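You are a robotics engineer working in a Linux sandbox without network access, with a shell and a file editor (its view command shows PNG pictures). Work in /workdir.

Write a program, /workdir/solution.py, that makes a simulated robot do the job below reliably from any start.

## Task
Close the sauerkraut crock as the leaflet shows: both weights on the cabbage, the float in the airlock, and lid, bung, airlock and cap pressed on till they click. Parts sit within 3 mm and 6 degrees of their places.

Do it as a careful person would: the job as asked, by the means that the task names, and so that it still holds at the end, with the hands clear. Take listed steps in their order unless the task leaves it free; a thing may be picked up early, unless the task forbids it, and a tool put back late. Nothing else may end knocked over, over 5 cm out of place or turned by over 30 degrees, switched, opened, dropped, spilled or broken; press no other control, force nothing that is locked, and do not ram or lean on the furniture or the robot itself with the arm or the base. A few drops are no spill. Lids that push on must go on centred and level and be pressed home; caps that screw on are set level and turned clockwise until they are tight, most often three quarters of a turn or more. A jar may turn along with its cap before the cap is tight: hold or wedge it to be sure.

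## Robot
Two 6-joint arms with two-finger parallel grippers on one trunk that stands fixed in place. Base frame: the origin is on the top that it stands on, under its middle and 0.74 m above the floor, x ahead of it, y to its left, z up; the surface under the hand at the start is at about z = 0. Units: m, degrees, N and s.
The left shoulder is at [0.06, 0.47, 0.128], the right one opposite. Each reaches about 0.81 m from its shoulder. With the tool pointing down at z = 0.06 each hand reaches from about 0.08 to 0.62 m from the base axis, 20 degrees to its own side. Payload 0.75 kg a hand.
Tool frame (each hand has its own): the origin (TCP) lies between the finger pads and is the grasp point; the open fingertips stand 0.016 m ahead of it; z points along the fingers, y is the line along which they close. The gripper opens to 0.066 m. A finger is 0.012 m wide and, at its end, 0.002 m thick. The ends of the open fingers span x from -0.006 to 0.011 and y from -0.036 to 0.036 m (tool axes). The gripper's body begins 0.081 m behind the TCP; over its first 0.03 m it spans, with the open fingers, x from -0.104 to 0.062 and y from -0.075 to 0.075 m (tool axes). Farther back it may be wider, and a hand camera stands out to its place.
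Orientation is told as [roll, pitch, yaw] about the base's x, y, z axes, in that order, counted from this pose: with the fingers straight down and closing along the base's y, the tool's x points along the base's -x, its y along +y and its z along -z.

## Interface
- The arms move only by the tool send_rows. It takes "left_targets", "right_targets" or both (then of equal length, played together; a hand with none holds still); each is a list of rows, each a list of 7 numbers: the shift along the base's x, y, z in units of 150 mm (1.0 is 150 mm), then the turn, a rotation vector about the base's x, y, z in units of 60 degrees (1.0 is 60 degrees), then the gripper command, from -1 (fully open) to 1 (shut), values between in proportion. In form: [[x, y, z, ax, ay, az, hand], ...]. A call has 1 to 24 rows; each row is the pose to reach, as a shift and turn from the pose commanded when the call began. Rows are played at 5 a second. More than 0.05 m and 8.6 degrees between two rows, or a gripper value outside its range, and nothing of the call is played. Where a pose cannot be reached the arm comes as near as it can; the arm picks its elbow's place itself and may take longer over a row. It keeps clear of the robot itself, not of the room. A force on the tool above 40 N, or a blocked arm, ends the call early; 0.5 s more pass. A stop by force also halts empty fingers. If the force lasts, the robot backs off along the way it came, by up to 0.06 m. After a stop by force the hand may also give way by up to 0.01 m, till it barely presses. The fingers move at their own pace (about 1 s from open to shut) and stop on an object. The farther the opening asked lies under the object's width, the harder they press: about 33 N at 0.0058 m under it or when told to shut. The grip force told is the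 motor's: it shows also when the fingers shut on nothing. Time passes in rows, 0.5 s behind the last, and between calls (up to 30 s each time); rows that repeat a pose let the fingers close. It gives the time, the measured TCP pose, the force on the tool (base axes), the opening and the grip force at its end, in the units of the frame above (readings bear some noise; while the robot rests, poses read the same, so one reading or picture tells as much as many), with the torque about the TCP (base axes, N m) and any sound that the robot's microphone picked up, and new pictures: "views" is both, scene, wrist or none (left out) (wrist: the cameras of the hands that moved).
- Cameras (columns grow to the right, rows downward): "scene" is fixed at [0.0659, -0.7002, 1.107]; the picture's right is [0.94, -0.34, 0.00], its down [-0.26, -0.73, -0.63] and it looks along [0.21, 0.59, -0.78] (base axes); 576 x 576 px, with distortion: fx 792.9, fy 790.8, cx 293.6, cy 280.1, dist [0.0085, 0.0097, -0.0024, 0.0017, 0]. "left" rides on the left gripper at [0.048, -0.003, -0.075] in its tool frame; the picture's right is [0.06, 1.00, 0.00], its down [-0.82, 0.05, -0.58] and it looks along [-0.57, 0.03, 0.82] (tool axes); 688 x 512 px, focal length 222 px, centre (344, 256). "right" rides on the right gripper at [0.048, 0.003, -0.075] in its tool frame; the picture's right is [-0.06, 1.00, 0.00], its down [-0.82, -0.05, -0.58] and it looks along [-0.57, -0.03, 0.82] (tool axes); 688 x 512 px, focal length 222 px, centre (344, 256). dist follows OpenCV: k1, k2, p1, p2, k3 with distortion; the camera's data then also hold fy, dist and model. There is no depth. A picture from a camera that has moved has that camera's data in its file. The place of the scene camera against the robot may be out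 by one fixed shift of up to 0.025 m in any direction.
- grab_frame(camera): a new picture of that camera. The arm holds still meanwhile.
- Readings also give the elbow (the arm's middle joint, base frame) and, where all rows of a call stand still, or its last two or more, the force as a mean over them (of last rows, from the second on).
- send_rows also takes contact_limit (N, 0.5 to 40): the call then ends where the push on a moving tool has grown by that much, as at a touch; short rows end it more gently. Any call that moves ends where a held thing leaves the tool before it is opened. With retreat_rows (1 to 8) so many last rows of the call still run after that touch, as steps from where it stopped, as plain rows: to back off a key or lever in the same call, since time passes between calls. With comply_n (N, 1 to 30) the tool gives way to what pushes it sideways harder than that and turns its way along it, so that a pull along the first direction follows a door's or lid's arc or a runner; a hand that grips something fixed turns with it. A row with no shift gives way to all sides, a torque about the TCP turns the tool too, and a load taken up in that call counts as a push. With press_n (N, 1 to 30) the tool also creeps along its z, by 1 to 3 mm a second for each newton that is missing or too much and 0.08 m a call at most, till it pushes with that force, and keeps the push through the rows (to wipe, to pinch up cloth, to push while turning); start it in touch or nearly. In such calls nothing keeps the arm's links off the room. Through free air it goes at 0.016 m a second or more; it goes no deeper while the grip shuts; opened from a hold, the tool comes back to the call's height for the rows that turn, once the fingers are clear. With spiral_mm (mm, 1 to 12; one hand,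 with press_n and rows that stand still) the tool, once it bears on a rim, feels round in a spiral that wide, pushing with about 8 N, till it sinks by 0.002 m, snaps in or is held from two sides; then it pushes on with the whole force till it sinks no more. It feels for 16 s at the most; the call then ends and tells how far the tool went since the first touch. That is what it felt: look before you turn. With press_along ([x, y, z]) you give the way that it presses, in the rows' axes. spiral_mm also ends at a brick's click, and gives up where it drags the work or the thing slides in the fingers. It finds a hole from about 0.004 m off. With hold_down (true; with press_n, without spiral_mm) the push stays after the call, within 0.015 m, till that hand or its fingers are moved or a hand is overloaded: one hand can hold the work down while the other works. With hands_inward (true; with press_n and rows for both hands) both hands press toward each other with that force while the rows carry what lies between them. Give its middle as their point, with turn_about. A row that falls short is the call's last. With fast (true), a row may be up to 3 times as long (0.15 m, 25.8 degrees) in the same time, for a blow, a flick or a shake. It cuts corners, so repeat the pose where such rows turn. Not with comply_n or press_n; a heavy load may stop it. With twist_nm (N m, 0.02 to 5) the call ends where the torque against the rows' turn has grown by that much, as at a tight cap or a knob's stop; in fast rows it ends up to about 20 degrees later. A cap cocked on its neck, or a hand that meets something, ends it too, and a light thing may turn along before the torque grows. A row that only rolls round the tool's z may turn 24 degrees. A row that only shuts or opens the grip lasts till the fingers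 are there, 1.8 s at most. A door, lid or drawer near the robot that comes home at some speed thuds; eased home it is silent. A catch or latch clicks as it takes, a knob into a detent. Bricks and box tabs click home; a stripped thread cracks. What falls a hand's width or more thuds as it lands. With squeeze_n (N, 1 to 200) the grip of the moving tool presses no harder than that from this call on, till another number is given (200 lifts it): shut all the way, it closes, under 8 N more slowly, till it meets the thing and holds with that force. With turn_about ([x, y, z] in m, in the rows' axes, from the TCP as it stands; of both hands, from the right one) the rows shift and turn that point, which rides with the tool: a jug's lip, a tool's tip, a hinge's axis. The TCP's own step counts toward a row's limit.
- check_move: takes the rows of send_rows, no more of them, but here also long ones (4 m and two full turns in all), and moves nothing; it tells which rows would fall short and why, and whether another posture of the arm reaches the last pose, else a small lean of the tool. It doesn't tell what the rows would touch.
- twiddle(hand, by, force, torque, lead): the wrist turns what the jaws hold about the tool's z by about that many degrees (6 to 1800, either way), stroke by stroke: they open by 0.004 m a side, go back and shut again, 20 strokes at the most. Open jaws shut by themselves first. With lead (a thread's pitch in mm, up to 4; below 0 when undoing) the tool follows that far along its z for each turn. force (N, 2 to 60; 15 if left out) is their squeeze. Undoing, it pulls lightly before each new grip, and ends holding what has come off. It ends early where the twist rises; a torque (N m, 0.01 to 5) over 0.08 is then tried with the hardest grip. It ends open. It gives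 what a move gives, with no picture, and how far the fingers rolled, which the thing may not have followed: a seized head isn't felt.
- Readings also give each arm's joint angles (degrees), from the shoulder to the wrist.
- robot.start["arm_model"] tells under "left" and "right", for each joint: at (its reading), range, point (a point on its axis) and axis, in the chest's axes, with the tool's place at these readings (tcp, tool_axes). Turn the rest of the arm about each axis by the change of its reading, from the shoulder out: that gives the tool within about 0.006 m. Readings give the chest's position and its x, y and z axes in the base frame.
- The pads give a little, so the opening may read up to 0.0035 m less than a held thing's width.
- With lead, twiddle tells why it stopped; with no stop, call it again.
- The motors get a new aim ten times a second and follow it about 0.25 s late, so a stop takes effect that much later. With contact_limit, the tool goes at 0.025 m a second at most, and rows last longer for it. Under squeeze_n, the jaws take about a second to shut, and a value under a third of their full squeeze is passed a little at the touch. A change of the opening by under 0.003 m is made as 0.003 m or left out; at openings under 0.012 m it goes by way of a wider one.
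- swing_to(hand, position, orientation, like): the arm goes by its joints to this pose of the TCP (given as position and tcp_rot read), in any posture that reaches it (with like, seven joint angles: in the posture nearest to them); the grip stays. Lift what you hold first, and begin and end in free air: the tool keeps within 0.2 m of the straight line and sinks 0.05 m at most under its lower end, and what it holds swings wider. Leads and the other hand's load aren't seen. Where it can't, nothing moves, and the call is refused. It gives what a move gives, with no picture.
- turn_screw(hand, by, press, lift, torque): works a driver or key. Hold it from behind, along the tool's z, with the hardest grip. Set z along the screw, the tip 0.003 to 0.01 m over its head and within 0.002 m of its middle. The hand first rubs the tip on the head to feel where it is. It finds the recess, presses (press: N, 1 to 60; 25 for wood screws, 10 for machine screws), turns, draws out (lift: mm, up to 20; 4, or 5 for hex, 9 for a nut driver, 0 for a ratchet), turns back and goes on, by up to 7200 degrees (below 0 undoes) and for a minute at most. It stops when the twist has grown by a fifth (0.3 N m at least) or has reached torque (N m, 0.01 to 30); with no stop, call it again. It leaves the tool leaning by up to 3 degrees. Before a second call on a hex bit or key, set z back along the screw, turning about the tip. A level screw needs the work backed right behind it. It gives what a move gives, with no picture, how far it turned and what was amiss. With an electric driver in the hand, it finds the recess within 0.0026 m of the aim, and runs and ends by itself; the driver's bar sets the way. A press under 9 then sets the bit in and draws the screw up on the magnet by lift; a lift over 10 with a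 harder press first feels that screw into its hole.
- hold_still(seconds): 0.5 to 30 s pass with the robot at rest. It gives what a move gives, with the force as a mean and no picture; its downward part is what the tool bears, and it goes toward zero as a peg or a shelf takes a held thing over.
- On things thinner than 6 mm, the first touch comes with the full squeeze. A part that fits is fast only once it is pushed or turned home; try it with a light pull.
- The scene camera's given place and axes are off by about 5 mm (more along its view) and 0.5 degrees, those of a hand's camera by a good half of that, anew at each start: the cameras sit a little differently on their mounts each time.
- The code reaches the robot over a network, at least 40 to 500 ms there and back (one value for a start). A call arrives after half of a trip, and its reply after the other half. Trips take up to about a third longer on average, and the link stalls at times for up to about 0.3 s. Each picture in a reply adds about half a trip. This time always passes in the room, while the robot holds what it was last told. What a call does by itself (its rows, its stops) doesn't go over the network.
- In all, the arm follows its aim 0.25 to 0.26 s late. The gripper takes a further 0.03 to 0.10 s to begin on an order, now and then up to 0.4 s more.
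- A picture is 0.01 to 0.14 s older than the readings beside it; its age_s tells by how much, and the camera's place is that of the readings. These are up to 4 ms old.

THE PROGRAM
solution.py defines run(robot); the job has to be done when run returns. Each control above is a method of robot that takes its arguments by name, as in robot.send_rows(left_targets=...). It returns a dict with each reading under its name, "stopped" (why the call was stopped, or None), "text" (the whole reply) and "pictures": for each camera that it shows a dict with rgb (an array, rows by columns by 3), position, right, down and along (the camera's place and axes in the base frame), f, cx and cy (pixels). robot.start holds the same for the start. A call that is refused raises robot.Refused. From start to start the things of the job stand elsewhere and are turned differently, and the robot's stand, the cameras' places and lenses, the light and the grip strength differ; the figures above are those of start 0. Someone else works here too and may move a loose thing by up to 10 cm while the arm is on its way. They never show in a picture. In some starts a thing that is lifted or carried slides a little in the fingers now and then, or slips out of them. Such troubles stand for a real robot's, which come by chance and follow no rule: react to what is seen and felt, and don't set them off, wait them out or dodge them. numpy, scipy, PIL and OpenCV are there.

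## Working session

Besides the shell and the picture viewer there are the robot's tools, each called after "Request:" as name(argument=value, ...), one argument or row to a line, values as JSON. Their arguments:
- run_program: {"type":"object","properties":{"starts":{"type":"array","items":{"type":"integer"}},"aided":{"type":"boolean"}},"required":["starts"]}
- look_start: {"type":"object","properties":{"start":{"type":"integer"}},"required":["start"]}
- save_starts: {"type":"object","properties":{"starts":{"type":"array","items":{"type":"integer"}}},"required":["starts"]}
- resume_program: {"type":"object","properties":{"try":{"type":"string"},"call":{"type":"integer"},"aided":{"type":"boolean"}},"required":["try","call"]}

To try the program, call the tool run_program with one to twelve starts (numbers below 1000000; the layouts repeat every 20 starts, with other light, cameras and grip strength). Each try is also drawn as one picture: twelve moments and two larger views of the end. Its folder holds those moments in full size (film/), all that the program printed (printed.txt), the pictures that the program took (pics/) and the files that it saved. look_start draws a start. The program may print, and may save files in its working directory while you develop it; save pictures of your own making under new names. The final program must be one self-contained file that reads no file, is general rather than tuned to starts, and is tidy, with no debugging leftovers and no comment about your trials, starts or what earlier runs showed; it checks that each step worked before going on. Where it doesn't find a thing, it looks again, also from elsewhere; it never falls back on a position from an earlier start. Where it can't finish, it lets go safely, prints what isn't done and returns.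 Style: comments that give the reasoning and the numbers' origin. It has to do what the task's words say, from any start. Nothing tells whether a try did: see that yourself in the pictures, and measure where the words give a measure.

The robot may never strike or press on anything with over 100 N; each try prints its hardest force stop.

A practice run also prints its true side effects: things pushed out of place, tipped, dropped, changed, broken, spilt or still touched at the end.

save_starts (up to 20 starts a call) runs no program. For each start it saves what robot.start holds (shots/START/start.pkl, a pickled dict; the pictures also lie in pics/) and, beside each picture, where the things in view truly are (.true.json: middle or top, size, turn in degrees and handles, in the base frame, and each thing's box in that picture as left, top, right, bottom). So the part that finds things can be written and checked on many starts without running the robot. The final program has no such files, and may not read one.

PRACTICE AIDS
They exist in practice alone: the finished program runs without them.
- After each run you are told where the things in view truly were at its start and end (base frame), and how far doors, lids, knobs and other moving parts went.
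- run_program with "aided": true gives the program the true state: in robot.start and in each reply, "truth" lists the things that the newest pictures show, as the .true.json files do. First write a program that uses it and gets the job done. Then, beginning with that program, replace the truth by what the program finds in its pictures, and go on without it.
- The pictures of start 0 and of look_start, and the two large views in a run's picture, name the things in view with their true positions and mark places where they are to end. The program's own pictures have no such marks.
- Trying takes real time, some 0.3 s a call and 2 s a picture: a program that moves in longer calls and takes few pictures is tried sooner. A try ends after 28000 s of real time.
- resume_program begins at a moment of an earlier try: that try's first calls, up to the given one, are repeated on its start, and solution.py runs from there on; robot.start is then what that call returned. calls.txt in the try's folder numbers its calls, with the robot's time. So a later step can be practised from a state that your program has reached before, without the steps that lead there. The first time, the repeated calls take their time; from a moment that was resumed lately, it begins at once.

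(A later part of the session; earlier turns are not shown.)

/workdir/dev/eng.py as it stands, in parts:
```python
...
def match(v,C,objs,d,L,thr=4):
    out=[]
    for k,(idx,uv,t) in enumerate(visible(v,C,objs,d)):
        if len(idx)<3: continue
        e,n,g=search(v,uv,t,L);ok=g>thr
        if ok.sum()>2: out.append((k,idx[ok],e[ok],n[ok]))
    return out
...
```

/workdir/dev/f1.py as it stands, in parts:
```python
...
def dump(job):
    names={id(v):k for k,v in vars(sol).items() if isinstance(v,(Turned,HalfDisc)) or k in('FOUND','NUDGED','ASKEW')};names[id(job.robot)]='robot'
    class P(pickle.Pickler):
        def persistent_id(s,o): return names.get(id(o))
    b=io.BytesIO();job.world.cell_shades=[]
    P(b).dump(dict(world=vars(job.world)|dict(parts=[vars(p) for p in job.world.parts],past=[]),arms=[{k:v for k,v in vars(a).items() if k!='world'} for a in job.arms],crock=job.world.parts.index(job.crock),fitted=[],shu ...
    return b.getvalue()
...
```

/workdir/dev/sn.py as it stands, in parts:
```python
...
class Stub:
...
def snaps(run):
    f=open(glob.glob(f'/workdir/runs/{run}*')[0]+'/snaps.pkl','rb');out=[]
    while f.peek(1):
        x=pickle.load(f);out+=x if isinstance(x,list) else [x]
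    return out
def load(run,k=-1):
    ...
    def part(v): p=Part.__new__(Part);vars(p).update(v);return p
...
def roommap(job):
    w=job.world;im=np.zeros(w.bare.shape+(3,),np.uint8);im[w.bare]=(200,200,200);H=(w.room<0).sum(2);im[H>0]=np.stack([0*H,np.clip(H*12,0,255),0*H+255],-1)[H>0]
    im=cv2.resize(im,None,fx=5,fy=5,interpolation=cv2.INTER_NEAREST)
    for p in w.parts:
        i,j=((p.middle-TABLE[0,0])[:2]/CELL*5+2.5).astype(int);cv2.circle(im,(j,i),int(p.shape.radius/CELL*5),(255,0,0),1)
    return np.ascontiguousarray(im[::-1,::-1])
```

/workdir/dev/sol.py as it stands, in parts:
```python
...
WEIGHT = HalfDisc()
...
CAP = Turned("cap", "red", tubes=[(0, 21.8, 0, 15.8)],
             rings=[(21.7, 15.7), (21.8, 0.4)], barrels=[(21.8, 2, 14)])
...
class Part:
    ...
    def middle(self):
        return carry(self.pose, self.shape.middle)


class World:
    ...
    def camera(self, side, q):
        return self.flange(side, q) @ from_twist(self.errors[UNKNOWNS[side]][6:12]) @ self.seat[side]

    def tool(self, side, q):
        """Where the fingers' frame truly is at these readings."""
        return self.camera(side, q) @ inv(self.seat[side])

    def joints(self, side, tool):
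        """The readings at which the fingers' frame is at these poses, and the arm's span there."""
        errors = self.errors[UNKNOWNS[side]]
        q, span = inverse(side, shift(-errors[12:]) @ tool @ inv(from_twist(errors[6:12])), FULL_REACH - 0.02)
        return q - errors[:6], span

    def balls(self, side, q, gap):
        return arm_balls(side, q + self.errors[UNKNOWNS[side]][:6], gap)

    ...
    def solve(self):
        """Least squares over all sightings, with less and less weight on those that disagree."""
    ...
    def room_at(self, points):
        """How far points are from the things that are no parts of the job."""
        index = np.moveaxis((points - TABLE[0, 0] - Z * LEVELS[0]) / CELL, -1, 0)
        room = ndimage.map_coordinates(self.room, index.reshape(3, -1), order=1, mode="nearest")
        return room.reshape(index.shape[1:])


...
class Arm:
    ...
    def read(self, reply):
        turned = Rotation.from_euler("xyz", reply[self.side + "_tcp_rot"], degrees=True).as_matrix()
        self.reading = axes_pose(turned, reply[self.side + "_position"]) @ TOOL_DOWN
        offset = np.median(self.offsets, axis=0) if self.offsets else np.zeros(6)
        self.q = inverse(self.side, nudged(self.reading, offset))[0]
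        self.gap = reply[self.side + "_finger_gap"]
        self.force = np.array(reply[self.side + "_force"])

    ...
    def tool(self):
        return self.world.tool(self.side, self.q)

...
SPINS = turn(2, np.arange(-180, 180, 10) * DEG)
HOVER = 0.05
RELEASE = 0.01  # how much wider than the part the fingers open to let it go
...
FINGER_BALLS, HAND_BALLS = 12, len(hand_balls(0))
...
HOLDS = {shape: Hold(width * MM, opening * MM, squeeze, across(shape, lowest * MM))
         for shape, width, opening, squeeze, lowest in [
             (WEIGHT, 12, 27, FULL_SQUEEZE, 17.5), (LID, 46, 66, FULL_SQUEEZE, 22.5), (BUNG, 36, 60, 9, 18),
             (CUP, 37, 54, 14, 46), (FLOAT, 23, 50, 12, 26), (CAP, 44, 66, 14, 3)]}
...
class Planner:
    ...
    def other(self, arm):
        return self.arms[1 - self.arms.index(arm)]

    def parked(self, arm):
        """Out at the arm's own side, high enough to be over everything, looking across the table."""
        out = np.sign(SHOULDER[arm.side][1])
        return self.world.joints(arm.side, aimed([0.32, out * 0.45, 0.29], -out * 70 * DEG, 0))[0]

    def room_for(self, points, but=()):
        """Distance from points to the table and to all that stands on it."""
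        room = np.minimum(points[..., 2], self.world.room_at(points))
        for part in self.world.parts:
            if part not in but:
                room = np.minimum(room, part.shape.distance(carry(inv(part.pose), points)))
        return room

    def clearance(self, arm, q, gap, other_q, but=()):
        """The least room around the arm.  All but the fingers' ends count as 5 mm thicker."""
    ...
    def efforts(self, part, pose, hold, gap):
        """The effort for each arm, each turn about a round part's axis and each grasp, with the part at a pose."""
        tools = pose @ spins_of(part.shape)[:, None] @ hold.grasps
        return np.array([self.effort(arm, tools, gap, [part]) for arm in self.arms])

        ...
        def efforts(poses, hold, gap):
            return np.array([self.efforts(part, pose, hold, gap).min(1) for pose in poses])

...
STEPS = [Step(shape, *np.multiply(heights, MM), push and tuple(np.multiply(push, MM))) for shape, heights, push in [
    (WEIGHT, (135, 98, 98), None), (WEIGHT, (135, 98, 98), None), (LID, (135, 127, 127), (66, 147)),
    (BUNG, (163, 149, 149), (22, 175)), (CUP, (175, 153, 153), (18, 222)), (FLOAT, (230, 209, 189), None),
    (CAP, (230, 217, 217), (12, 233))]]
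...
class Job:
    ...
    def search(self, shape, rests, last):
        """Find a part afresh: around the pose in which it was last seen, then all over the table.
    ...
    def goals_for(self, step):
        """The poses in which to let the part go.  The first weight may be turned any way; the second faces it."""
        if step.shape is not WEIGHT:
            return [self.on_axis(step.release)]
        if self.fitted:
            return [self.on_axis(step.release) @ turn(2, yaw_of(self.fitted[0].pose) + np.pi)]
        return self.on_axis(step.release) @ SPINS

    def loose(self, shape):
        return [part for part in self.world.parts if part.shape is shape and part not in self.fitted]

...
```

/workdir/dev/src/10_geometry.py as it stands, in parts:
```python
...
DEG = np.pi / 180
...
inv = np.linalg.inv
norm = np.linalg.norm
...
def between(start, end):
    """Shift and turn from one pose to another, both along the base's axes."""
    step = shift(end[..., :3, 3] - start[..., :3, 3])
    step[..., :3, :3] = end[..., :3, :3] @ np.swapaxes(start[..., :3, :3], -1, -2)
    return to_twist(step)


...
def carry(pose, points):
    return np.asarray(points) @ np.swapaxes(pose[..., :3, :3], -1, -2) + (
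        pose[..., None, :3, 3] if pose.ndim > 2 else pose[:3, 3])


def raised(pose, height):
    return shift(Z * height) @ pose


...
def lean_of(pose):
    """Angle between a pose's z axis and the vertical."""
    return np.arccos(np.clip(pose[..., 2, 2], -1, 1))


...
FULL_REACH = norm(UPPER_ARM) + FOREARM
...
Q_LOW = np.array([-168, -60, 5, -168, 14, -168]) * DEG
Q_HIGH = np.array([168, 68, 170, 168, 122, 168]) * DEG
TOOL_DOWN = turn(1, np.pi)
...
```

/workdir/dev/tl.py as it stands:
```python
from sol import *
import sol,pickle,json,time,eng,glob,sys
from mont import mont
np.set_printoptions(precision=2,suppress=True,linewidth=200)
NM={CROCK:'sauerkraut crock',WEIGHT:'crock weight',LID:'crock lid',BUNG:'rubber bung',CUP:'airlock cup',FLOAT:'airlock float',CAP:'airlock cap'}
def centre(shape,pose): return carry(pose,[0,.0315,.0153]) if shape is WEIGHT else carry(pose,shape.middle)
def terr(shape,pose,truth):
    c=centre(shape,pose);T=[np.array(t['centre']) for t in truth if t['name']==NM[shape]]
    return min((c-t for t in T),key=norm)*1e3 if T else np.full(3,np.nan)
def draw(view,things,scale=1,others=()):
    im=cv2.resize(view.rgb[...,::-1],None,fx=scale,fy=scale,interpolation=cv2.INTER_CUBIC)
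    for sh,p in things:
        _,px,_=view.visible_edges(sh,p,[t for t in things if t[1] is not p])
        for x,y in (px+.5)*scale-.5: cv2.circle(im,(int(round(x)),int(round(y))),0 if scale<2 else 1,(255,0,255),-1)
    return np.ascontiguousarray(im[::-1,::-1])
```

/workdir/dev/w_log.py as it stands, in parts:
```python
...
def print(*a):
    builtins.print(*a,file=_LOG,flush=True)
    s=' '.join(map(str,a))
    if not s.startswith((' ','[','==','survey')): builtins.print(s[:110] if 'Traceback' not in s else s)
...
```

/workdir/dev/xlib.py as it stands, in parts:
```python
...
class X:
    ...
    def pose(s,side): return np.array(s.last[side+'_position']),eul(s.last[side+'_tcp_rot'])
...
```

Request:
run_program(
  starts=[372,360,361,362,363,364,365,366,367,392,393,398],
  aided=true,
)

```text
start 372: the program ran to its end; ended at 688 s after 383 calls; force stops 0; side effects: none; picture: runs/029_start372/film.png
truly, at the start (base frame, m): sauerkraut crock middle [0.292, -0.023, 0.068], turned -146.0 degrees; crock weight middle [0.33, 0.489, 0.016], turned 134.0 degrees; crock weight middle [0.334, 0.156, 0.016], turned 1.0 degrees; airlock float middle [0.277, 0.24, 0.018], turned 54.0 degrees; crock lid middle [0.359, -0.287, 0.018], turned -162.0 degrees; rubber bung middle [0.168, 0.226, 0.013], turned -88.0 degrees; airlock cup middle [0.604, -0.077, 0.019], turned 32.0 degrees; airlock cap middle [0.54, -0.238, 0.008], turned -66.0 degrees; leaflet middle [0.602, 0.244, 0.133], turned -100.0 degrees; mason jar middle [0.65, -0.29, 0.063], turned -99.0 degrees
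truly, at the end (base frame, m): sauerkraut crock middle [0.292, -0.023, 0.068], turned -146.0 degrees; airlock float middle [0.292, -0.022, 0.207], turned -119.0 degrees; crock lid middle [0.292, -0.023, 0.145], turned -141.0 degrees; rubber bung middle [0.292, -0.023, 0.162], turned 123.0 degrees; airlock cup middle [0.292, -0.023, 0.192], turned -104.0 degrees; airlock cap middle [0.292, -0.023, 0.226], turned -39.0 degrees; canning jar middle [0.65, -0.52, 0.083], turned -77.0 degrees; leaflet middle [0.602, 0.244, 0.133], turned -100.0 degrees; mason jar middle [0.662, -0.4, 0.063], turned -88.0 degrees; mason jar middle [0.65, -0.29, 0.063], turned -99.0 degrees
Setback: the weight isn't where it was
Setback: the left arm was stopped: stopped in row 9 (left hand): the held thing left the tool; the commanded p
Setback: the left arm was stopped: stopped in row 9 (left hand): the held thing left the tool; the commanded p
The crock is closed.
END MB 204 cpu 52 t 687.8 calls 384

start 360: the program ran to its end; ended at 547 s after 315 calls; force stops 0; side effects: none; picture: runs/029_start360/film.png
truly, at the start (base frame, m): sauerkraut crock middle [0.341, 0.085, 0.068], turned 61.0 degrees; crock weight middle [0.341, 0.34, 0.016], turned 21.0 degrees; crock weight middle [0.481, 0.448, 0.016], turned -11.0 degrees; airlock float middle [0.205, 0.469, 0.018], turned -35.0 degrees; crock lid middle [0.29, -0.219, 0.018], turned 116.0 degrees; rubber bung middle [0.361, 0.486, 0.013], turned -116.0 degrees; airlock cup middle [0.5, 0.171, 0.019], turned 73.0 degrees; airlock cap middle [0.568, -0.052, 0.008], turned -35.0 degrees
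truly, at the end (base frame, m): sauerkraut crock middle [0.34, 0.084, 0.068], turned 61.0 degrees; airlock float middle [0.34, 0.083, 0.207], turned 76.0 degrees; crock lid middle [0.34, 0.084, 0.145], turned -33.0 degrees; rubber bung middle [0.34, 0.084, 0.162], turned -178.0 degrees; airlock cup middle [0.34, 0.084, 0.192], turned 123.0 degrees; airlock cap middle [0.34, 0.084, 0.226], turned 15.0 degrees; canning jar middle [0.7, -0.47, 0.083], turned -77.0 degrees
The crock is closed.
END MB 198 cpu 42 t 546.8 calls 316

start 361: the program ran to its end; ended at 651 s after 314 calls; force stops 0; side effects: none; picture: runs/029_start361/film.png
truly, at the start (base frame, m): sauerkraut crock middle [0.27, -0.017, 0.068], turned -96.0 degrees; crock weight middle [0.158, 0.263, 0.016], turned -49.0 degrees; crock weight middle [0.381, 0.202, 0.016], turned -50.0 degrees; airlock float middle [0.467, 0.056, 0.018], turned 6.0 degrees; crock lid middle [0.255, -0.289, 0.018], turned 30.0 degrees; rubber bung middle [0.213, 0.371, 0.013], turned -44.0 degrees; airlock cup middle [0.452, -0.017, 0.019], turned -152.0 degrees; airlock cap middle [0.56, 0.063, 0.008], turned 166.0 degrees
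truly, at the end (base frame, m): sauerkraut crock middle [0.27, -0.017, 0.068], turned -96.0 degrees; airlock float middle [0.268, -0.018, 0.207], turned -14.0 degrees; crock lid middle [0.27, -0.017, 0.145], turned 49.0 degrees; rubber bung middle [0.27, -0.017, 0.162], turned -75.0 degrees; airlock cup middle [0.27, -0.017, 0.192], turned -97.0 degrees; airlock cap middle [0.56, 0.063, 0.008], turned 166.0 degrees; leaflet middle [0.667, 0.36, 0.133], turned -88.0 degrees; canning jar middle [0.7, -0.52, 0.083], turned -77.0 degrees
aside airlock
Setback: neither hand can take the cap to its place
Setback: neither hand can take the cap to its place
Setback: neither hand can take the cap to its place
Setback: neither hand can take the cap to its place
Setback: neither hand can take the cap to its place
Setback: neither hand can take the cap to its place
Not done: the cap isn't in its place.
END MB 197 cpu 66 t 650.9 calls 315

start 362: the program ran to its end; ended at 580 s after 307 calls; force stops 0; side effects: none; picture: runs/029_start362/film.png
truly, at the start (base frame, m): sauerkraut crock middle [0.193, 0.019, 0.068], turned 139.0 degrees; crock weight middle [0.434, 0.137, 0.016], turned 179.0 degrees; crock weight middle [0.394, -0.021, 0.016], turned 180.0 degrees; airlock float middle [0.315, 0.347, 0.018], turned -90.0 degrees; crock lid middle [0.31, -0.225, 0.018], turned -150.0 degrees; rubber bung middle [0.388, 0.278, 0.013], turned -162.0 degrees; airlock cup middle [0.569, -0.031, 0.019], turned 68.0 degrees; airlock cap middle [0.527, -0.308, 0.008], turned 157.0 degrees; leaflet middle [0.633, 0.245, 0.133], turned -88.0 degrees
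truly, at the end (base frame, m): sauerkraut crock middle [0.193, 0.019, 0.068], turned 139.0 degrees; airlock float middle [0.192, 0.02, 0.207], turned -141.0 degrees; crock lid middle [0.193, 0.019, 0.145], turned -119.0 degrees; rubber bung middle [0.193, 0.019, 0.162], turned 149.0 degrees; airlock cup middle [0.193, 0.019, 0.192], turned -110.0 degrees; airlock cap middle [0.193, 0.019, 0.226], turned -144.0 degrees; leaflet middle [0.633, 0.245, 0.133], turned -88.0 degrees; canning jar middle [0.7, -0.52, 0.083], turned -77.0 degrees
The crock is closed.
END MB 198 cpu 43 t 579.5 calls 308

start 363: the program ran to its end; ended at 690 s after 335 calls; force stops 0; side effects: none; picture: runs/029_start363/film.png
truly, at the start (base frame, m): sauerkraut crock middle [0.178, 0.088, 0.068], turned 77.0 degrees; crock weight middle [0.26, 0.29, 0.016], turned -89.0 degrees; crock weight middle [0.357, 0.145, 0.016], turned 175.0 degrees; airlock float middle [0.403, 0.334, 0.018], turned 122.0 degrees; crock lid middle [0.243, -0.232, 0.018], turned 137.0 degrees; rubber bung middle [0.34, 0.221, 0.013], turned 10.0 degrees; airlock cup middle [0.608, 0.036, 0.019], turned 151.0 degrees; mason jar middle [0.65, -0.24, 0.063], turned -99.0 degrees; leaflet middle [0.633, 0.354, 0.133], turned -85.0 degrees
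truly, at the end (base frame, m): sauerkraut crock middle [0.178, 0.087, 0.068], turned 77.0 degrees; airlock float middle [0.177, 0.087, 0.207], turned 80.0 degrees; crock lid middle [0.178, 0.087, 0.145], turned 148.0 degrees; rubber bung middle [0.178, 0.087, 0.162], turned -20.0 degrees; airlock cup middle [0.178, 0.087, 0.192], turned 115.0 degrees; airlock cap middle [0.178, 0.087, 0.226], turned -130.0 degrees; leaflet middle [0.633, 0.354, 0.133], turned -85.0 degrees; canning jar middle [0.65, -0.47, 0.083], turned -77.0 degrees; mason jar middle [0.662, -0.35, 0.063], turned -88.0 degrees
aside airlock
The crock is closed.
END MB 198 cpu 57 t 689.5 calls 336

start 364: the program ran to its end; ended at 536 s after 314 calls; force stops 0; side effects: none; picture: runs/029_start364/film.png
truly, at the start (base frame, m): sauerkraut crock middle [0.33, 0.027, 0.068], turned 93.0 degrees; crock weight middle [0.255, 0.352, 0.016], turned -55.0 degrees; crock weight middle [0.343, 0.228, 0.016], turned -10.0 degrees; airlock float middle [0.476, 0.178, 0.018], turned 129.0 degrees; crock lid middle [0.236, -0.205, 0.018], turned -124.0 degrees; rubber bung middle [0.174, -0.002, 0.013], turned 107.0 degrees; airlock cup middle [0.434, -0.35, 0.019], turned -71.0 degrees; airlock cap middle [0.481, 0.024, 0.008], turned 81.0 degrees; leaflet middle [0.635, 0.276, 0.133], turned -91.0 degrees; mason jar middle [0.65, -0.34, 0.063], turned -99.0 degrees
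truly, at the end (base frame, m): sauerkraut crock middle [0.33, 0.027, 0.068], turned 93.0 degrees; airlock float middle [0.329, 0.027, 0.207], turned 111.0 degrees; crock lid middle [0.33, 0.027, 0.145], turned -124.0 degrees; rubber bung middle [0.33, 0.027, 0.162], turned 98.0 degrees; airlock cup middle [0.33, 0.027, 0.192], turned -122.0 degrees; airlock cap middle [0.33, 0.027, 0.226], turned 49.0 degrees; canning jar middle [0.65, -0.57, 0.083], turned -77.0 degrees; mason jar middle [0.662, -0.45, 0.063], turned -88.0 degrees; mason jar middle [0.65, -0.34, 0.063], turned -99.0 degrees; leaflet middle [0.635, 0.276, 0.133], turned -91.0 degrees
The crock is closed.
END MB 197 cpu 42 t 536.3 calls 315

start 365: the program ran to its end; ended at 635 s after 370 calls; force stops 0; side effects: none; picture: runs/029_start365/film.png
truly, at the start (base frame, m): sauerkraut crock middle [0.214, -0.028, 0.068], turned 102.0 degrees; crock weight middle [0.163, 0.198, 0.016], turned -136.0 degrees; crock weight middle [0.303, 0.23, 0.016], turned 121.0 degrees; airlock float middle [0.412, 0.247, 0.018], turned 37.0 degrees; crock lid middle [0.1, -0.273, 0.018], turned -104.0 degrees; rubber bung middle [0.266, 0.367, 0.013], turned -29.0 degrees; airlock cup middle [0.353, 0.095, 0.019], turned 88.0 degrees; airlock cap middle [0.365, -0.251, 0.008], turned 169.0 degrees; leaflet middle [0.585, 0.292, 0.133], turned -84.0 degrees; mason jar middle [0.6, -0.29, 0.063], turned -99.0 degrees
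truly, at the end (base frame, m): sauerkraut crock middle [0.214, -0.028, 0.068], turned 102.0 degrees; airlock float middle [0.215, -0.028, 0.207], turned 10.0 degrees; crock lid middle [0.214, -0.028, 0.145], turned -4.0 degrees; rubber bung middle [0.214, -0.028, 0.162], turned -79.0 degrees; airlock cup middle [0.214, -0.028, 0.192], turned -175.0 degrees; airlock cap middle [0.214, -0.028, 0.226], turned -40.0 degrees; canning jar middle [0.6, -0.52, 0.083], turned -77.0 degrees; leaflet middle [0.585, 0.292, 0.133], turned -84.0 degrees; mason jar middle [0.612, -0.4, 0.063], turned -88.0 degrees; mason jar middle [0.6, -0.29, 0.063], turned -99.0 degrees
Setback: the weight isn't where it was
Setback: the left arm was stopped: stopped in row 10 (left hand): the held thing left the tool; the commanded 
aside airlock
The crock is closed.
END MB 212 cpu 60 t 635.0 calls 371

start 366: the program ran to its end; ended at 583 s after 335 calls; force stops 0; side effects: none; picture: runs/029_start366/film.png
truly, at the start (base frame, m): sauerkraut crock middle [0.197, -0.115, 0.068], turned 8.0 degrees; crock weight middle [0.262, 0.123, 0.016], turned -159.0 degrees; crock weight middle [0.396, 0.298, 0.016], turned 32.0 degrees; airlock float middle [0.216, 0.296, 0.018], turned -71.0 degrees; crock lid middle [0.504, -0.1, 0.018], turned -88.0 degrees; rubber bung middle [0.41, 0.147, 0.013], turned 26.0 degrees; airlock cup middle [0.351, -0.008, 0.019], turned 129.0 degrees; airlock cap middle [0.262, -0.404, 0.008], turned 9.0 degrees; leaflet middle [0.591, 0.225, 0.133], turned -93.0 degrees; mason jar middle [0.6, -0.39, 0.063], turned -99.0 degrees
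truly, at the end (base frame, m): sauerkraut crock middle [0.197, -0.115, 0.068], turned 8.0 degrees; airlock float middle [0.197, -0.115, 0.207], turned 101.0 degrees; crock lid middle [0.197, -0.115, 0.145], turned -58.0 degrees; rubber bung middle [0.197, -0.115, 0.162], turned -4.0 degrees; airlock cup middle [0.197, -0.115, 0.192], turned -111.0 degrees; airlock cap middle [0.197, -0.115, 0.226], turned 79.0 degrees; mason jar middle [0.6, -0.39, 0.063], turned -99.0 degrees; mason jar middle [0.612, -0.5, 0.063], turned -88.0 degrees; canning jar middle [0.6, -0.62, 0.083], turned -77.0 degrees; leaflet middle [0.591, 0.225, 0.133], turned -93.0 degrees
Setback: the weight isn't where it was
The crock is closed.
END MB 198 cpu 48 t 583.3 calls 336

start 367: the program ran to its end; ended at 797 s after 379 calls; force stops 0; side effects: none; picture: runs/029_start367/film.png
truly, at the start (base frame, m): sauerkraut crock middle [0.25, -0.009, 0.068], turned 88.0 degrees; crock weight middle [0.091, 0.176, 0.016], turned 110.0 degrees; crock weight middle [0.247, 0.158, 0.016], turned -89.0 degrees; airlock float middle [0.313, 0.348, 0.018], turned 78.0 degrees; crock lid middle [0.127, -0.258, 0.018], turned 152.0 degrees; rubber bung middle [0.404, 0.103, 0.013], turned -37.0 degrees; airlock cup middle [0.49, -0.147, 0.019], turned 9.0 degrees; airlock cap middle [0.3, -0.357, 0.008], turned 121.0 degrees; leaflet middle [0.565, 0.197, 0.133], turned -86.0 degrees; mason jar middle [0.6, -0.39, 0.063], turned -99.0 degrees; mason jar middle [0.612, -0.5, 0.063], turned -88.0 degrees
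truly, at the end (base frame, m): sauerkraut crock middle [0.25, -0.009, 0.068], turned 88.0 degrees; airlock float middle [0.25, -0.009, 0.207], turned 37.0 degrees; crock lid middle [0.25, -0.009, 0.145], turned 145.0 degrees; rubber bung middle [0.25, -0.009, 0.162], turned -55.0 degrees; airlock cup middle [0.25, -0.009, 0.192], turned 95.0 degrees; airlock cap middle [0.25, -0.009, 0.226], turned 150.0 degrees; mason jar middle [0.6, -0.39, 0.063], turned -99.0 degrees; mason jar middle [0.612, -0.5, 0.063], turned -88.0 degrees; canning jar middle [0.6, -0.62, 0.083], turned -77.0 degrees; leaflet middle [0.565, 0.197, 0.133], turned -86.0 degrees
Setback: the right arm was stopped: stopped in row 9 (right hand): the held thing left the tool; the commanded
Setback: the crock isn't where it was
Setback: the crock isn't where it was
aside airlock
Setback: the right arm was stopped: stopped in row 15 (right hand): the held thing left the tool; the commande
The crock is closed.
END MB 219 cpu 55 t 797.0 calls 380

start 392: the program ran to its end; ended at 656 s after 321 calls; force stops 0; side effects: none; picture: runs/029_start392/film.png
truly, at the start (base frame, m): sauerkraut crock middle [0.292, -0.023, 0.068], turned -146.0 degrees; crock weight middle [0.33, 0.489, 0.016], turned 134.0 degrees; crock weight middle [0.334, 0.156, 0.016], turned 1.0 degrees; airlock float middle [0.277, 0.24, 0.018], turned 54.0 degrees; crock lid middle [0.359, -0.287, 0.018], turned -162.0 degrees; rubber bung middle [0.168, 0.226, 0.013], turned -88.0 degrees; airlock cup middle [0.604, -0.077, 0.019], turned 32.0 degrees; airlock cap middle [0.54, -0.238, 0.008], turned -66.0 degrees; leaflet middle [0.602, 0.244, 0.133], turned -100.0 degrees; mason jar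 middle [0.65, -0.29, 0.063], turned -99.0 degrees
truly, at the end (base frame, m): sauerkraut crock middle [0.292, -0.023, 0.068], turned -146.0 degrees; airlock float middle [0.293, -0.023, 0.207], turned -118.0 degrees; crock lid middle [0.292, -0.023, 0.145], turned -131.0 degrees; rubber bung middle [0.292, -0.023, 0.162], turned -84.0 degrees; airlock cup middle [0.292, -0.023, 0.192], turned -114.0 degrees; airlock cap middle [0.292, -0.023, 0.226], turned -27.0 degrees; canning jar middle [0.65, -0.52, 0.083], turned -77.0 degrees; leaflet middle [0.602, 0.244, 0.133], turned -100.0 degrees; mason jar middle [0.662, -0.4, 0.063], turned -88.0 degrees; mason jar middle [0.65, -0.29, 0.063], turned -99.0 degrees
The crock is closed.
END MB 198 cpu 44 t 655.3 calls 322

start 393: the program ran to its end; ended at 706 s after 370 calls; force stops 0; side effects: none; picture: runs/029_start393/film.png
truly, at the start (base frame, m): sauerkraut crock middle [0.22, -0.06, 0.068], turned -90.0 degrees; crock weight middle [0.081, 0.132, 0.016], turned -70.0 degrees; crock weight middle [0.258, 0.114, 0.016], turned -30.0 degrees; airlock float middle [0.065, 0.306, 0.018], turned -50.0 degrees; crock lid middle [0.298, -0.463, 0.018], turned -44.0 degrees; rubber bung middle [0.211, 0.254, 0.013], turned 100.0 degrees; airlock cup middle [0.096, -0.118, 0.019], turned 83.0 degrees; airlock cap middle [0.372, -0.035, 0.008], turned -136.0 degrees; mason jar middle [0.55, -0.39, 0.063], turned -99.0 degrees; leaflet middle [0.531, 0.193, 0.133], turned -88.0 degrees; mason jar middle [0.562, -0.5, 0.063], turned -88.0 degrees; canning jar middle [0.55, -0.62, 0.083], turned -77.0 degrees
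truly, at the end (base frame, m): sauerkraut crock middle [0.22, -0.06, 0.068], turned -90.0 degrees; airlock float middle [0.222, -0.061, 0.207], turned 173.0 degrees; crock lid middle [0.22, -0.06, 0.145], turned 69.0 degrees; rubber bung middle [0.22, -0.06, 0.162], turned -119.0 degrees; airlock cup middle [0.22, -0.06, 0.192], turned -125.0 degrees; airlock cap middle [0.22, -0.06, 0.226], turned -102.0 degrees; mason jar middle [0.55, -0.39, 0.063], turned -99.0 degrees; mason jar middle [0.562, -0.5, 0.063], turned -88.0 degrees; canning jar middle [0.55, -0.62, 0.083], turned -77.0 degrees; leaflet middle [0.531, 0.193, 0.133], turned -88.0 degrees
Setback: the right arm was stopped: stopped in row 10 (right hand): the held thing left the tool; the commande
Setback: the right arm was stopped: stopped in row 7 (right hand): the held thing left the tool; the commanded
The crock is closed.
END MB 199 cpu 49 t 706.3 calls 371

start 398: the program ran to its end; ended at 648 s after 360 calls; force stops 0; side effects: none; picture: runs/029_start398/film.png
truly, at the start (base frame, m): sauerkraut crock middle [0.414, 0.117, 0.068], turned -14.0 degrees; crock weight middle [0.188, 0.153, 0.016], turned 126.0 degrees; crock weight middle [0.375, 0.315, 0.016], turned 37.0 degrees; airlock float middle [0.511, 0.379, 0.018], turned -77.0 degrees; crock lid middle [0.362, -0.13, 0.018], turned 159.0 degrees; rubber bung middle [0.398, 0.465, 0.013], turned -126.0 degrees; airlock cup middle [0.588, 0.031, 0.019], turned 69.0 degrees; airlock cap middle [0.555, -0.124, 0.008], turned 139.0 degrees; mason jar middle [0.7, -0.24, 0.063], turned -99.0 degrees
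truly, at the end (base frame, m): sauerkraut crock middle [0.414, 0.117, 0.068], turned -14.0 degrees; airlock float middle [0.415, 0.116, 0.207], turned -103.0 degrees; crock lid middle [0.413, 0.117, 0.145], turned 170.0 degrees; rubber bung middle [0.413, 0.117, 0.162], turned -176.0 degrees; airlock cup middle [0.413, 0.117, 0.192], turned 155.0 degrees; airlock cap middle [0.413, 0.117, 0.226], turned 106.0 degrees; leaflet middle [0.68, 0.353, 0.133], turned -85.0 degrees; canning jar middle [0.7, -0.47, 0.083], turned -77.0 degrees
aside airlock
The crock is closed.
END MB 197 cpu 54 t 648.3 calls 361
```

```bash
cd /workdir/dev; grep -A14 "^survey" ../runs/029_start361/detail.txt | cut -c1-200; cat > v1.py <<'E'
from sn import *
job=load('029_start361');w=job.world;step=STEPS[6];part=job.loose(CAP)[0];pl=job.planner;h=HOLDS[CAP]
print(part.middle,w.walls)
e=pl.efforts(part,part.pose,h,h.opening);print('take',e.min((1,2)),np.isfinite(e).sum((1,2)))
g=pl.efforts(part,job.goals_for(step)[0],h,h.width+RELEASE);print('put',g.min((1,2)))
print(w.room_at(part.middle[None]),w.room_at(part.middle[None]*[1,1,0]))
cv2.imwrite('/workdir/tmp/m.png',np.hstack([roommap(job),cv2.resize(cv2.imread(sorted(glob.glob('/workdir/runs/029_start361/film/*'))[-1]),(750,500))]))
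E
python v1.py; ls ../runs/029_start361/film; grep -B8 -A6 "Setback" ../runs/029_start367/detail.txt | cut -c1-240
```

```text
survey cpu 18 92.6
   crock [271. -16.  68.] 13 err[0.6 1.  0.2] tilt 0.2/0
   lid [ 256. -288.   19.] 10 err[1.2 1.2 0.5] tilt 0.2/0
   weight [378. 201.   7.] 13 err[ 1.3  2.  -1. ] tilt 0.1/0
   weight [154. 262.   8.] 7 err[ 0.3  2.2 -0.5] tilt 0.2/0
   cap [560.  65.   7.] 6 err[ 0.4  2.1 -0.9] tilt 0.1/0
   bung [213. 373.  13.] 6 err[0.4 2.3 0.2] tilt 0.1/0
   float [468.  58.  18.] 6 err[ 1.   1.5 -0.5] tilt 0.1/0
   airlock [453. -15.  18.] 7 err[ 0.8  2.2 -0.8] tilt 90.1/90
   left dq [-1.35, 0.47, -0.32, 4.17, -0.54, -5.12] sd [0.16, 0.07, 0.12, 0.03, 0.1, 0.4] mount [ 0.2  0.1 -0.8]mm [ 0.   0.  -0.1]deg base [-1.  -0.3  1. ] 0.99
   right dq [-0.09, -0.25, 0.31, 0.51, -0.76, -0.82] sd [0.16, 0.07, 0.15, 0.03, 0.12, 0.4] mount [ 0.   0.9 -0.7]mm [-0.3 -0.  -0. ]deg base [0.8 0.2 0.3] 1.0
== take weight left  1.3 lean 10 at [154. 262.   8.] to [271. -16.  99.]
[35] t116 look l gap 27.1 | weight err[-0.1  2.  -0.5] tilt 0.2/0 sup 0.92
[37] t119 look l gap 27.1 | weight err[-0.1  1.9 -0.6] tilt 0.1/0 sup 0.95
   lower 0.8 from [ 0.8  0.  29.3] via [ 0.3 -0.1 20.1] [-0.5  0.1 11.5] [0.8 1.4 2.4] [0.4 1.9 1.3] [ 0.7 -0.8  1.4] [ 0.3 -0.7  0.8] ang [ 0.1 -0.   0.3] F[-0.5 -0.3  1.5]
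[0.56 0.06 0.01] [-0.61  0.69]
take [inf inf] [0 0]
put [2.69 1.76]
[0.08] [0.08]
00_0s.png
01_36s.png
02_62s.png
03_89s.png
04_134s.png
05_168s.png
06_218s.png
07_278s.png
08_348s.png
09_435s.png
10_536s.png
11_651s.png
     press [ 0.1  0.9 -0.9]mm [0.2 0.1 0.1]deg F[-0.6  4.5 23.7] gap 34.2
     press [-0.   0.8 -1. ]mm [0.3 0.1 0.1]deg F[0.4 1.6 8.2] gap 34.2
[188] t378 look l gap 66.0 | crock err[ 2.5  0.8 -0.2] tilt 0.1/0 sup 0.95
== take airlock right  3.2 lean 8 at [ 493. -147.   19.] to [252.  -8. 153.]
[192] t392 look r gap 54.0 | airlock err[3.3 0.5 0.1] tilt 90.3/90 sup 0.99
[194] t394 look r gap 54.0 | airlock err[3.2 0.5 0.3] tilt 90.3/90 sup 0.97
   lower -1.5 from [ 0.5 -1.3 28.9] via [ 0.8 -1.1 21.2] [-1.1  0.  10.3] [ 0.2 -0.1  5. ] [ 0.4 -0.   1.5] [-0.6 -0.1 -1.5] ang [ 0.3  0.5 -0.1] F[1.2 1.8 1.6]
  [202] send_rows: stopped in row 9 (right hand): the held thing left the tool; the commanded pose is now the measured one []
Setback: the right arm was stopped: stopped in row 9 (right hand): the held thing left the tool; the commanded pose is now the measured one
   glide miss [ 2.9  2.9 12.6]mm [ 1.1 -1.5  0.1]deg F[ 1.6  2.2 -3.5]
   found [207..210] airlock level [ 452. -153.   18.] err[ 2.8 -0.1 -0.5] tilt 90.1/90
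== take airlock right  4.7 lean 8 at [ 452. -153.   18.] to [252.  -8. 153.]
[214] t446 look r gap 53.7 | airlock err[ 2.8 -0.2  0. ] tilt 90.2/90 sup 0.99
[216] t448 look r gap 53.7 | airlock err[ 2.8 -0.3  0.4] tilt 90.1/90 sup 1.0
   lower -0.1 from [-0.4  0.3 28.9] via [ 0.3  0.7 20.1] [-0.9 -0.5 11.4] [-0.4 -0.4  3.2] [-0.4 -0.1  1. ] [-0.1 -0.5 -0.1] ang [-0.1  0.2  0.2] F[0.6 1.1 2.7]
[225] t462 look r gap 36.3 | held airlock err[2.5 0.4 1.8] tilt 89.7/90 sup 0.91 slid [ 0.3 -0.   0.2]mm [-0.2 -0.  -0. ]deg
== insert airlock at 153.1 q [  74.    2.  128. -160.   34.  159.] lean 82
[229] t478 look r gap 36.0 | crock err[ 2.6  0.8 -0.4] tilt 0.1/0 sup None | held airlock err[ 1.4  1.6 -0.9] tilt 0.6/1 sup 0.88 slid [ 0.2  0.3 -0.2]mm [0.3 0.  0. ]deg
Setback: the crock isn't where it was
   found [232..238] lid level [252.  -8. 145.] err[2.3 0.8 0.3] tilt 0.2/0
   relocate crock [ -0.3   0.1 127.3]mm [-0.1 -0.1 -0. ]deg
[239] t505 look r gap 36.0 | held airlock err[0.5 1.2 2.2] tilt 82.2/83 sup 0.92 slid [ 0.4 -0.4  0.2]mm [-0.4 -0.1  0. ]deg
== insert airlock at 153.0 q [  61.    2.  127.  141.   37. -156.] lean 82
[243] t520 look r gap 36.0 | crock err[ 2.2  0.9 -0.5] tilt 0.0/0 sup None | held airlock err[ 2.6  1.4 -0.6] tilt 0.3/0 sup 0.88 slid [-0.2 -0.1 -0.1]mm [-0.  0.  0.]deg
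Setback: the crock isn't where it was
   found [246..251] lid level [252.  -8. 145.] err[2.3 1.  0.2] tilt 0.2/0
   relocate crock [  0.2   0.  127.2]mm [-0.1 -0.1 -0. ]deg
[252] t542 look r gap 35.7 | held airlock err[0.2 1.  2.2] tilt 82.4/83 sup 0.92 slid [ 0.3 -0.   0. ]mm [-0.1 -0.  -0. ]deg
== aside airlock
  [254] send_rows: stopped in row 15 (right hand): the held thing left the tool; the commanded pose is now the measured one ['heard: thud']
Setback: the right arm was stopped: stopped in row 15 (right hand): the held thing left the tool; the commanded pose is now the measured one
   found [259..262] airlock level [ 154. -202.   19.] err[ 2.7  1.6 -0.4] tilt 89.9/90
== take airlock right  3.6 lean 7 at [ 154. -202.   19.] to [252.  -8. 153.]
[267] t589 look r gap 53.7 | airlock err[ 2.8  1.8 -0.2] tilt 89.9/90 sup 0.96
[269] t592 look r gap 53.7 | airlock err[ 2.8  1.9 -0.1] tilt 89.8/90 sup 0.98
   lower -0.2 from [-0.4 -0.1 29.7] via [-0.2 -0.3 21.3] [-0.3 -0.5 11.2] [0.  0.1 2.7] [0.1 0.4 1.3] [ 0.3  0.5 -0.2] ang [-0.2  0.  -0.1] F[0.3 0.3 2. ]
[278] t605 look r gap 36.0 | held airlock err[2.3 1.7 0.7] tilt 89.6/90 sup 0.94 slid [ 0.  -0.1 -0. ]mm [-0.  0.  0.]deg
```

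View /workdir/tmp/m.png

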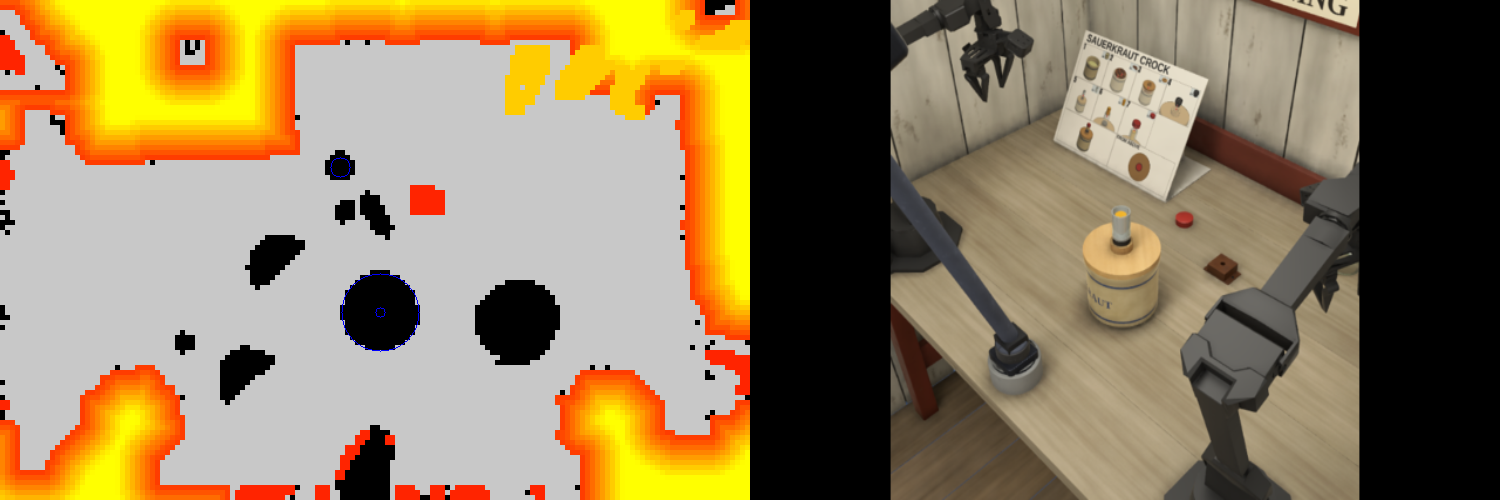

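```bash
cd /workdir/dev; cat > v2.py <<'E'
from sn import *
np.set_printoptions(precision=3,suppress=True,linewidth=200)
for run in ('029_start361','025_start301','S01'):
  job=load(run);w=job.world;part=job.loose(CAP)[0];pl=job.planner;h=HOLDS[CAP];print(run,part.middle,lean_of(part.pose)/DEG,part.pose[2,3])
  tools=part.pose@SPINS[:,None]@h.grasps
  for arm in job.arms:
    q,span=w.joints(arm.side,np.stack([tools,raised(tools,HOVER)]))
    spare=np.minimum(q-Q_LOW,Q_HIGH-q).min((0,-1));stretch=FULL_REACH-span.max(0);askew,lean=tools[...,2,1],lean_of(tools@TOOL_DOWN)
    ok=(spare>0)&(stretch>.01)&(abs(askew)<.36)&(lean<100*DEG)
    room=pl.clearance(arm,q[:,ok],h.opening,pl.parked(pl.other(arm)),[part]).min(0)
    print(arm.side,ok.sum(),(room>0).sum())
    for k in np.argsort(-room)[:3]:
        c,r=w.balls(arm.side,q[0,ok][k],h.opening);rr=pl.room_for(c[:HAND_BALLS],[part])-r[:HAND_BALLS]
        print('   room',round(room[k]*1e3,1),'lean',round(lean[ok][k]/DEG),'stretch',round(stretch[ok][k],3),'ball',rr.argmin(),c[rr.argmin()],'miss',between(tools[ok][k],w.tool(arm.side,q[0,ok][k]))[:3]*1e3)
E
python v2.py; grep "take cap" ../runs/*_start301/detail.txt ../runs/*_start{1,21,201,221,241,261}/detail.txt 2>/dev/null
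```

```text
029_start361 [0.561 0.065 0.006] 0.182202472152301 -0.0023466092920922032
left 220 0
   room -0.4 lean 45 stretch 0.062 ball 1 [0.561 0.03  0.002] miss [-0. -0.  0.]
   room -0.4 lean 45 stretch 0.041 ball 1 [0.568 0.03  0.002] miss [-0. -0.  0.]
   room -0.4 lean 45 stretch 0.079 ball 1 [0.555 0.031 0.002] miss [-0. -0.  0.]
right 65 0
   room -1.4 lean 45 stretch 0.014 ball 3 [0.533 0.085 0.001] miss [-1.064 -1.11  -0.078]
   room -1.5 lean 45 stretch 0.013 ball 3 [0.537 0.088 0.001] miss [-1.842 -2.097 -0.141]
   room -1.9 lean 45 stretch 0.019 ball 2 [0.582 0.039 0.002] miss [0. 0. 0.]
../runs/025_start301/detail.txt:== take cap left 4.6 lean 30 at [561.  65.   6.] to [271. -15. 218.]
../runs/019_start1/detail.txt:== take cap left 5.3 lean 38 at [562.  65.   6.] to [272. -15. 218.]Traceback (most recent call last):
  File "/workdir/dev/v2.py", line 4, in <module>
    job=load(run);w=job.world;part=job.loose(CAP)[0];pl=job.planner;h=HOLDS[CAP];print(run,part.middle,lean_of(part.pose)/DEG,part.pose[2,3])
                                   ~~~~~~~~~~~~~~^^^
IndexError: list index out of range
```

```bash
cd /workdir/dev; cat > v3.py <<'E'
from sn import *
np.set_printoptions(precision=1,suppress=True,linewidth=200)
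job=load('029_start361');w=job.world;part=job.loose(CAP)[0];print(part.anchor[:3,3]*1e3,part.pose[:3,3]*1e3)
for side,q,seen,wt in part.sightings:
    cam=w.camera(side,q);p=cam@seen;print(side,'cam',cam[:3,3]*1e3,'d',round(norm(cam[:3,3]-p[:3,3])*1e3),'at',carry(p,CAP.middle)*1e3,'tilt',round(lean_of(p)/DEG,1),'sd',1e3/np.sqrt(np.linalg.eigvalsh(wt[:3,:3])))
E
python v3.py; cat > v4.py <<'E'
import re,glob,numpy as np,collections
D=collections.defaultdict(list)
for f in glob.glob('/workdir/runs/02[5-9]*/detail.txt'):
    t=open(f).read().split('\n')
    for k,l in enumerate(t):
        m=re.match(r'== take (\w+) .* at \[(.*?)\]',l)
        if m:
            z=float(m.group(2).split()[2]);e=[re.search(r'err\[(.*?)\].*sup (\S+)',x) for x in t[k+1:k+3]]
            if z<25 and all(e) and e[1].group(2)!='None': D[m.group(1)].append((z,*[float(x.group(1).split()[2]) for x in e]))
for k,v in D.items(): v=np.array(v);print(k,len(v),v.mean(0).round(2),v.std(0).round(2),v.min(0),v.max(0))
E
python v4.py
```

```text
[561.5  66.3   0. ] [560.9  64.9  -2.3]
left cam [298.3  65.  326.2] d 430 at [566.7  65.   -1.3] tilt 1.7 sd [2.9 0.4 0.4]
left cam [213.9 217.5 340.4] d 526 at [571.4  60.5  -4.3] tilt 1.5 sd [5.  0.4 0.4]
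left cam [400.9 238.6 341.9] d 423 at [563.2  62.4   0.7] tilt 1.0 sd [1.7 0.3 0.3]
left cam [301.1 491.1 364.8] d 635 at [567.3  54.5  -3.1] tilt 0.2 sd [7.7 0.5 0.4]
right cam [ 407.1 -242.5  346.2] d 512 at [567.8  79.2  -9.9] tilt 3.0 sd [4.4 0.4 0.3]
right cam [ 300.6 -495.8  367.5] d 747 at [570.2  86.   -8.4] tilt 0.3 sd [14.3  0.6  0.5]
left cam [358.5 219.3 161.4] d 308 at [564.6  61.8   2.9] tilt 1.0 sd [1.1 0.3 0.3]
left cam [357.6 218.9 142.3] d 298 at [564.6  61.8   3.6] tilt 1.1 sd [1.  0.3 0.3]
left cam [358.5 217.4 161.1] d 314 at [569.   57.8  -0.3] tilt 1.9 sd [2.4 0.3 0.3]
right cam [ 204.9 -325.3  157.1] d 564 at [568.   74.5   1.7] tilt 1.5 sd [11.4  0.5  0.4]
right cam [ 205.8 -323.3  137.9] d 554 at [566.4  72.8   3. ] tilt 0.5 sd [16.3  0.6  0.4]
right cam [ 206.7 -321.6  158.1] d 563 at [569.5  75.9   1.5] tilt 1.2 sd [11.1  0.6  0.4]
left cam [157.5 401.  143.8] d 564 at [574.7  52.9   0.3] tilt 0.5 sd [7.9 0.5 0.4]
left cam [158.1 401.  123.6] d 560 at [576.1  51.6   0.6] tilt 0.1 sd [7.9 0.5 0.4]
left cam [157.  401.4 142.3] d 568 at [577.8  50.5  -0.6] tilt 0.7 sd [12.4  0.6  0.4]
left cam [237.3  36.1 297. ] d 448 at [565.7  65.7   1.2] tilt 1.0 sd [1.6 0.3 0.3]
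left cam [236.   36.7 261. ] d 426 at [566.4  65.4   1.3] tilt 1.0 sd [1.5 0.3 0.3]
left cam [235.6  38.1 286.9] d 443 at [566.3  65.7   0.9] tilt 1.0 sd [1.6 0.3 0.3]
right cam [394.2 -42.  130.6] d 245 at [565.5  67.8   2.6] tilt 1.2 sd [1.  0.3 0.3]
right cam [394.6 -40.5 111.7] d 234 at [565.4  67.9   3.2] tilt 1.2 sd [0.9 0.3 0.3]
right cam [ 231.8 -103.6  296.5] d 490 at [571.   70.2  -3.3] tilt 1.5 sd [2.4 0.3 0.3]
right cam [ 233.2 -100.5  264.9] d 468 at [571.   70.   -1.8] tilt 1.7 sd [2.4 0.3 0.3]
right cam [ 232.8 -100.3  283.4] d 479 at [570.4  69.7  -2.5] tilt 1.6 sd [2.4 0.3 0.3]
left cam [405.5 105.  133.3] d 213 at [562.9  64.4   3.8] tilt 1.3 sd [0.6 0.3 0.3]
left cam [404.5 105.4 111.8] d 199 at [562.2  64.3   5.3] tilt 1.9 sd [0.8 0.3 0.3]
left cam [407.3 109.4 132.8] d 212 at [562.8  64.3   3.8] tilt 1.1 sd [0.6 0.3 0.3]
left cam [225.8  50.6 354.2] d 497 at [565.7  65.    0.3] tilt 1.0 sd [1.6 0.3 0.3]
left cam [226.9  51.  322.3] d 474 at [566.5  65.3   0.3] tilt 1.0 sd [1.6 0.3 0.3]
left cam [225.9  51.7 338. ] d 485 at [565.8  65.1   0.4] tilt 1.1 sd [1.6 0.3 0.3]
weight 121 [ 7.45 -0.83 -0.87] [0.5  0.31 0.33] [ 7.  -1.6 -1.8] [ 8.  -0.3 -0.2]
lid 65 [18.65  0.64  0.66] [0.67 0.59 0.6 ] [18.  -0.3 -0.3] [20.   1.9  2. ]
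bung 58 [13.26  0.31  0.4 ] [0.6  0.4  0.43] [12.  -0.6 -0.6] [16.   1.1  1.2]
airlock 87 [18.67 -0.1   0.04] [0.54 0.54 0.56] [18.  -1.  -0.9] [20.   1.3  1.4]
float 47 [17.   -0.42 -0.36] [1.92 0.51 0.51] [11.  -1.8 -1.7] [19.   0.8  0.7]
cap 57 [ 7.72 -0.67 -0.7 ] [2.69 0.55 0.6 ] [ 6.  -2.1 -2.1] [22.   0.6  0.7]
```

```bash
cd /workdir/dev; cat > v5.py <<'E'
from sn import *
import os
np.set_printoptions(precision=2,suppress=True,linewidth=200)
NM={'crock':'sauerkraut crock','weight':'crock weight','lid':'crock lid','bung':'rubber bung','airlock':'airlock cup','float':'airlock float','cap':'airlock cap'}
def centre(shape,pose): return carry(pose,[0,.0315,.0155]) if shape is WEIGHT else carry(pose,shape.middle)
runs=[r.split('/')[-1] for r in sorted(glob.glob('/workdir/runs/02[5-9]*')) if os.path.exists(r+'/log.pkl') and os.path.getsize(r+'/snaps.pkl')]
if not os.path.exists('/workdir/tmp/tr.pkl'):
    TR={}
    for run in runs:
        L=pickle.load(open(f'/workdir/runs/{run}/log.pkl','rb'));TR[run]=[t for l in L[:32] for t in l[2].get('truth',[])]
    pickle.dump(TR,open('/workdir/tmp/tr.pkl','wb'))
TR=pickle.load(open('/workdir/tmp/tr.pkl','rb'))
def soften(part,px):
    out=[]
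    for side,q,seen,wt in part.sightings:
        ray=part.shape.middle-inv(seen)[:3,3];r=np.r_[ray*px*norm(ray)/(222*part.shape.radius),0,0,0];wr=wt@r
        out.append((side,q,seen,wt-np.outer(wr,wr)/(1+r@wr)))
    part.sightings=out
for px in (0,.1,.2,.3,.5):
    Zs={};XY=[];R=[]
    for run in runs:
        job=load(run,0);w=job.world
        for p in w.parts: soften(p,px)
        w.solve();w.solve();A=[];B=[]
        for p in w.parts:
            c=centre(p.shape,p.pose);t=min((t for t in TR[run] if t['name']==NM[p.shape.name]),key=lambda t:norm(c-t['centre']))
            Zs.setdefault(p.shape.name,[]).append((c-t['centre'])[2]*1e3);A.append(c[:2]*1e3);B.append(np.array(t['centre'][:2])*1e3)
        a=np.array(A)@[1,1j];b=np.array(B)@[1,1j];XY.append(abs(a-b).mean());a-=a.mean();b-=b.mean();k=(a.conj()@b)/(a.conj()@a);R.append((np.sqrt(np.mean(abs(k*a-b)**2)),(abs(k)-1)*100))
    print(px,'xy',np.mean(XY).round(2),'resid,scale%',np.mean(R,0),np.std(R,0),{k:(round(float(np.mean(v)),2),round(float(np.std(v)),2)) for k,v in Zs.items()},flush=True)
    job=load('029_start361');p=job.loose(CAP)[0];soften(p,px)
    for q in job.world.parts: q is p or soften(q,px)
    job.world.solve();print('    361 cap',p.pose[:3,3]*1e3)
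E
python v5.py
```

```text
0 xy 3.37 resid,scale% [ 0.72 -0.15] [1.2  0.08] {'crock': (-0.18, 0.26), 'lid': (0.44, 0.43), 'weight': (-0.58, 0.23), 'cap': (-0.53, 0.27), 'bung': (0.05, 0.3), 'float': (-0.36, 0.27), 'airlock': (-0.52, 0.28)}
    361 cap [562.43  64.48  -1.69]
0.1 xy 3.36 resid,scale% [ 0.71 -0.12] [1.2  0.08] {'crock': (-0.24, 0.24), 'lid': (0.33, 0.41), 'weight': (-0.58, 0.21), 'cap': (-0.38, 0.27), 'bung': (0.04, 0.28), 'float': (-0.26, 0.2), 'airlock': (-0.59, 0.25)}
    361 cap [561.48  64.25  -1.24]
0.2 xy 3.36 resid,scale% [ 0.7  -0.09] [1.19 0.08] {'crock': (-0.26, 0.24), 'lid': (0.29, 0.41), 'weight': (-0.57, 0.21), 'cap': (-0.34, 0.27), 'bung': (0.04, 0.27), 'float': (-0.24, 0.19), 'airlock': (-0.61, 0.25)}
    361 cap [560.85  64.25  -0.9 ]
0.3 xy 3.37 resid,scale% [ 0.7  -0.06] [1.19 0.08] {'crock': (-0.27, 0.24), 'lid': (0.28, 0.41), 'weight': (-0.56, 0.21), 'cap': (-0.33, 0.27), 'bung': (0.04, 0.27), 'float': (-0.24, 0.19), 'airlock': (-0.61, 0.25)}
    361 cap [560.57  64.3   -0.7 ]
0.5 xy 3.37 resid,scale% [ 0.7  -0.04] [1.19 0.09] {'crock': (-0.27, 0.24), 'lid': (0.27, 0.41), 'weight': (-0.56, 0.22), 'cap': (-0.32, 0.27), 'bung': (0.04, 0.27), 'float': (-0.24, 0.19), 'airlock': (-0.62, 0.25)}
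    361 cap [560.36  64.42  -0.48]
```

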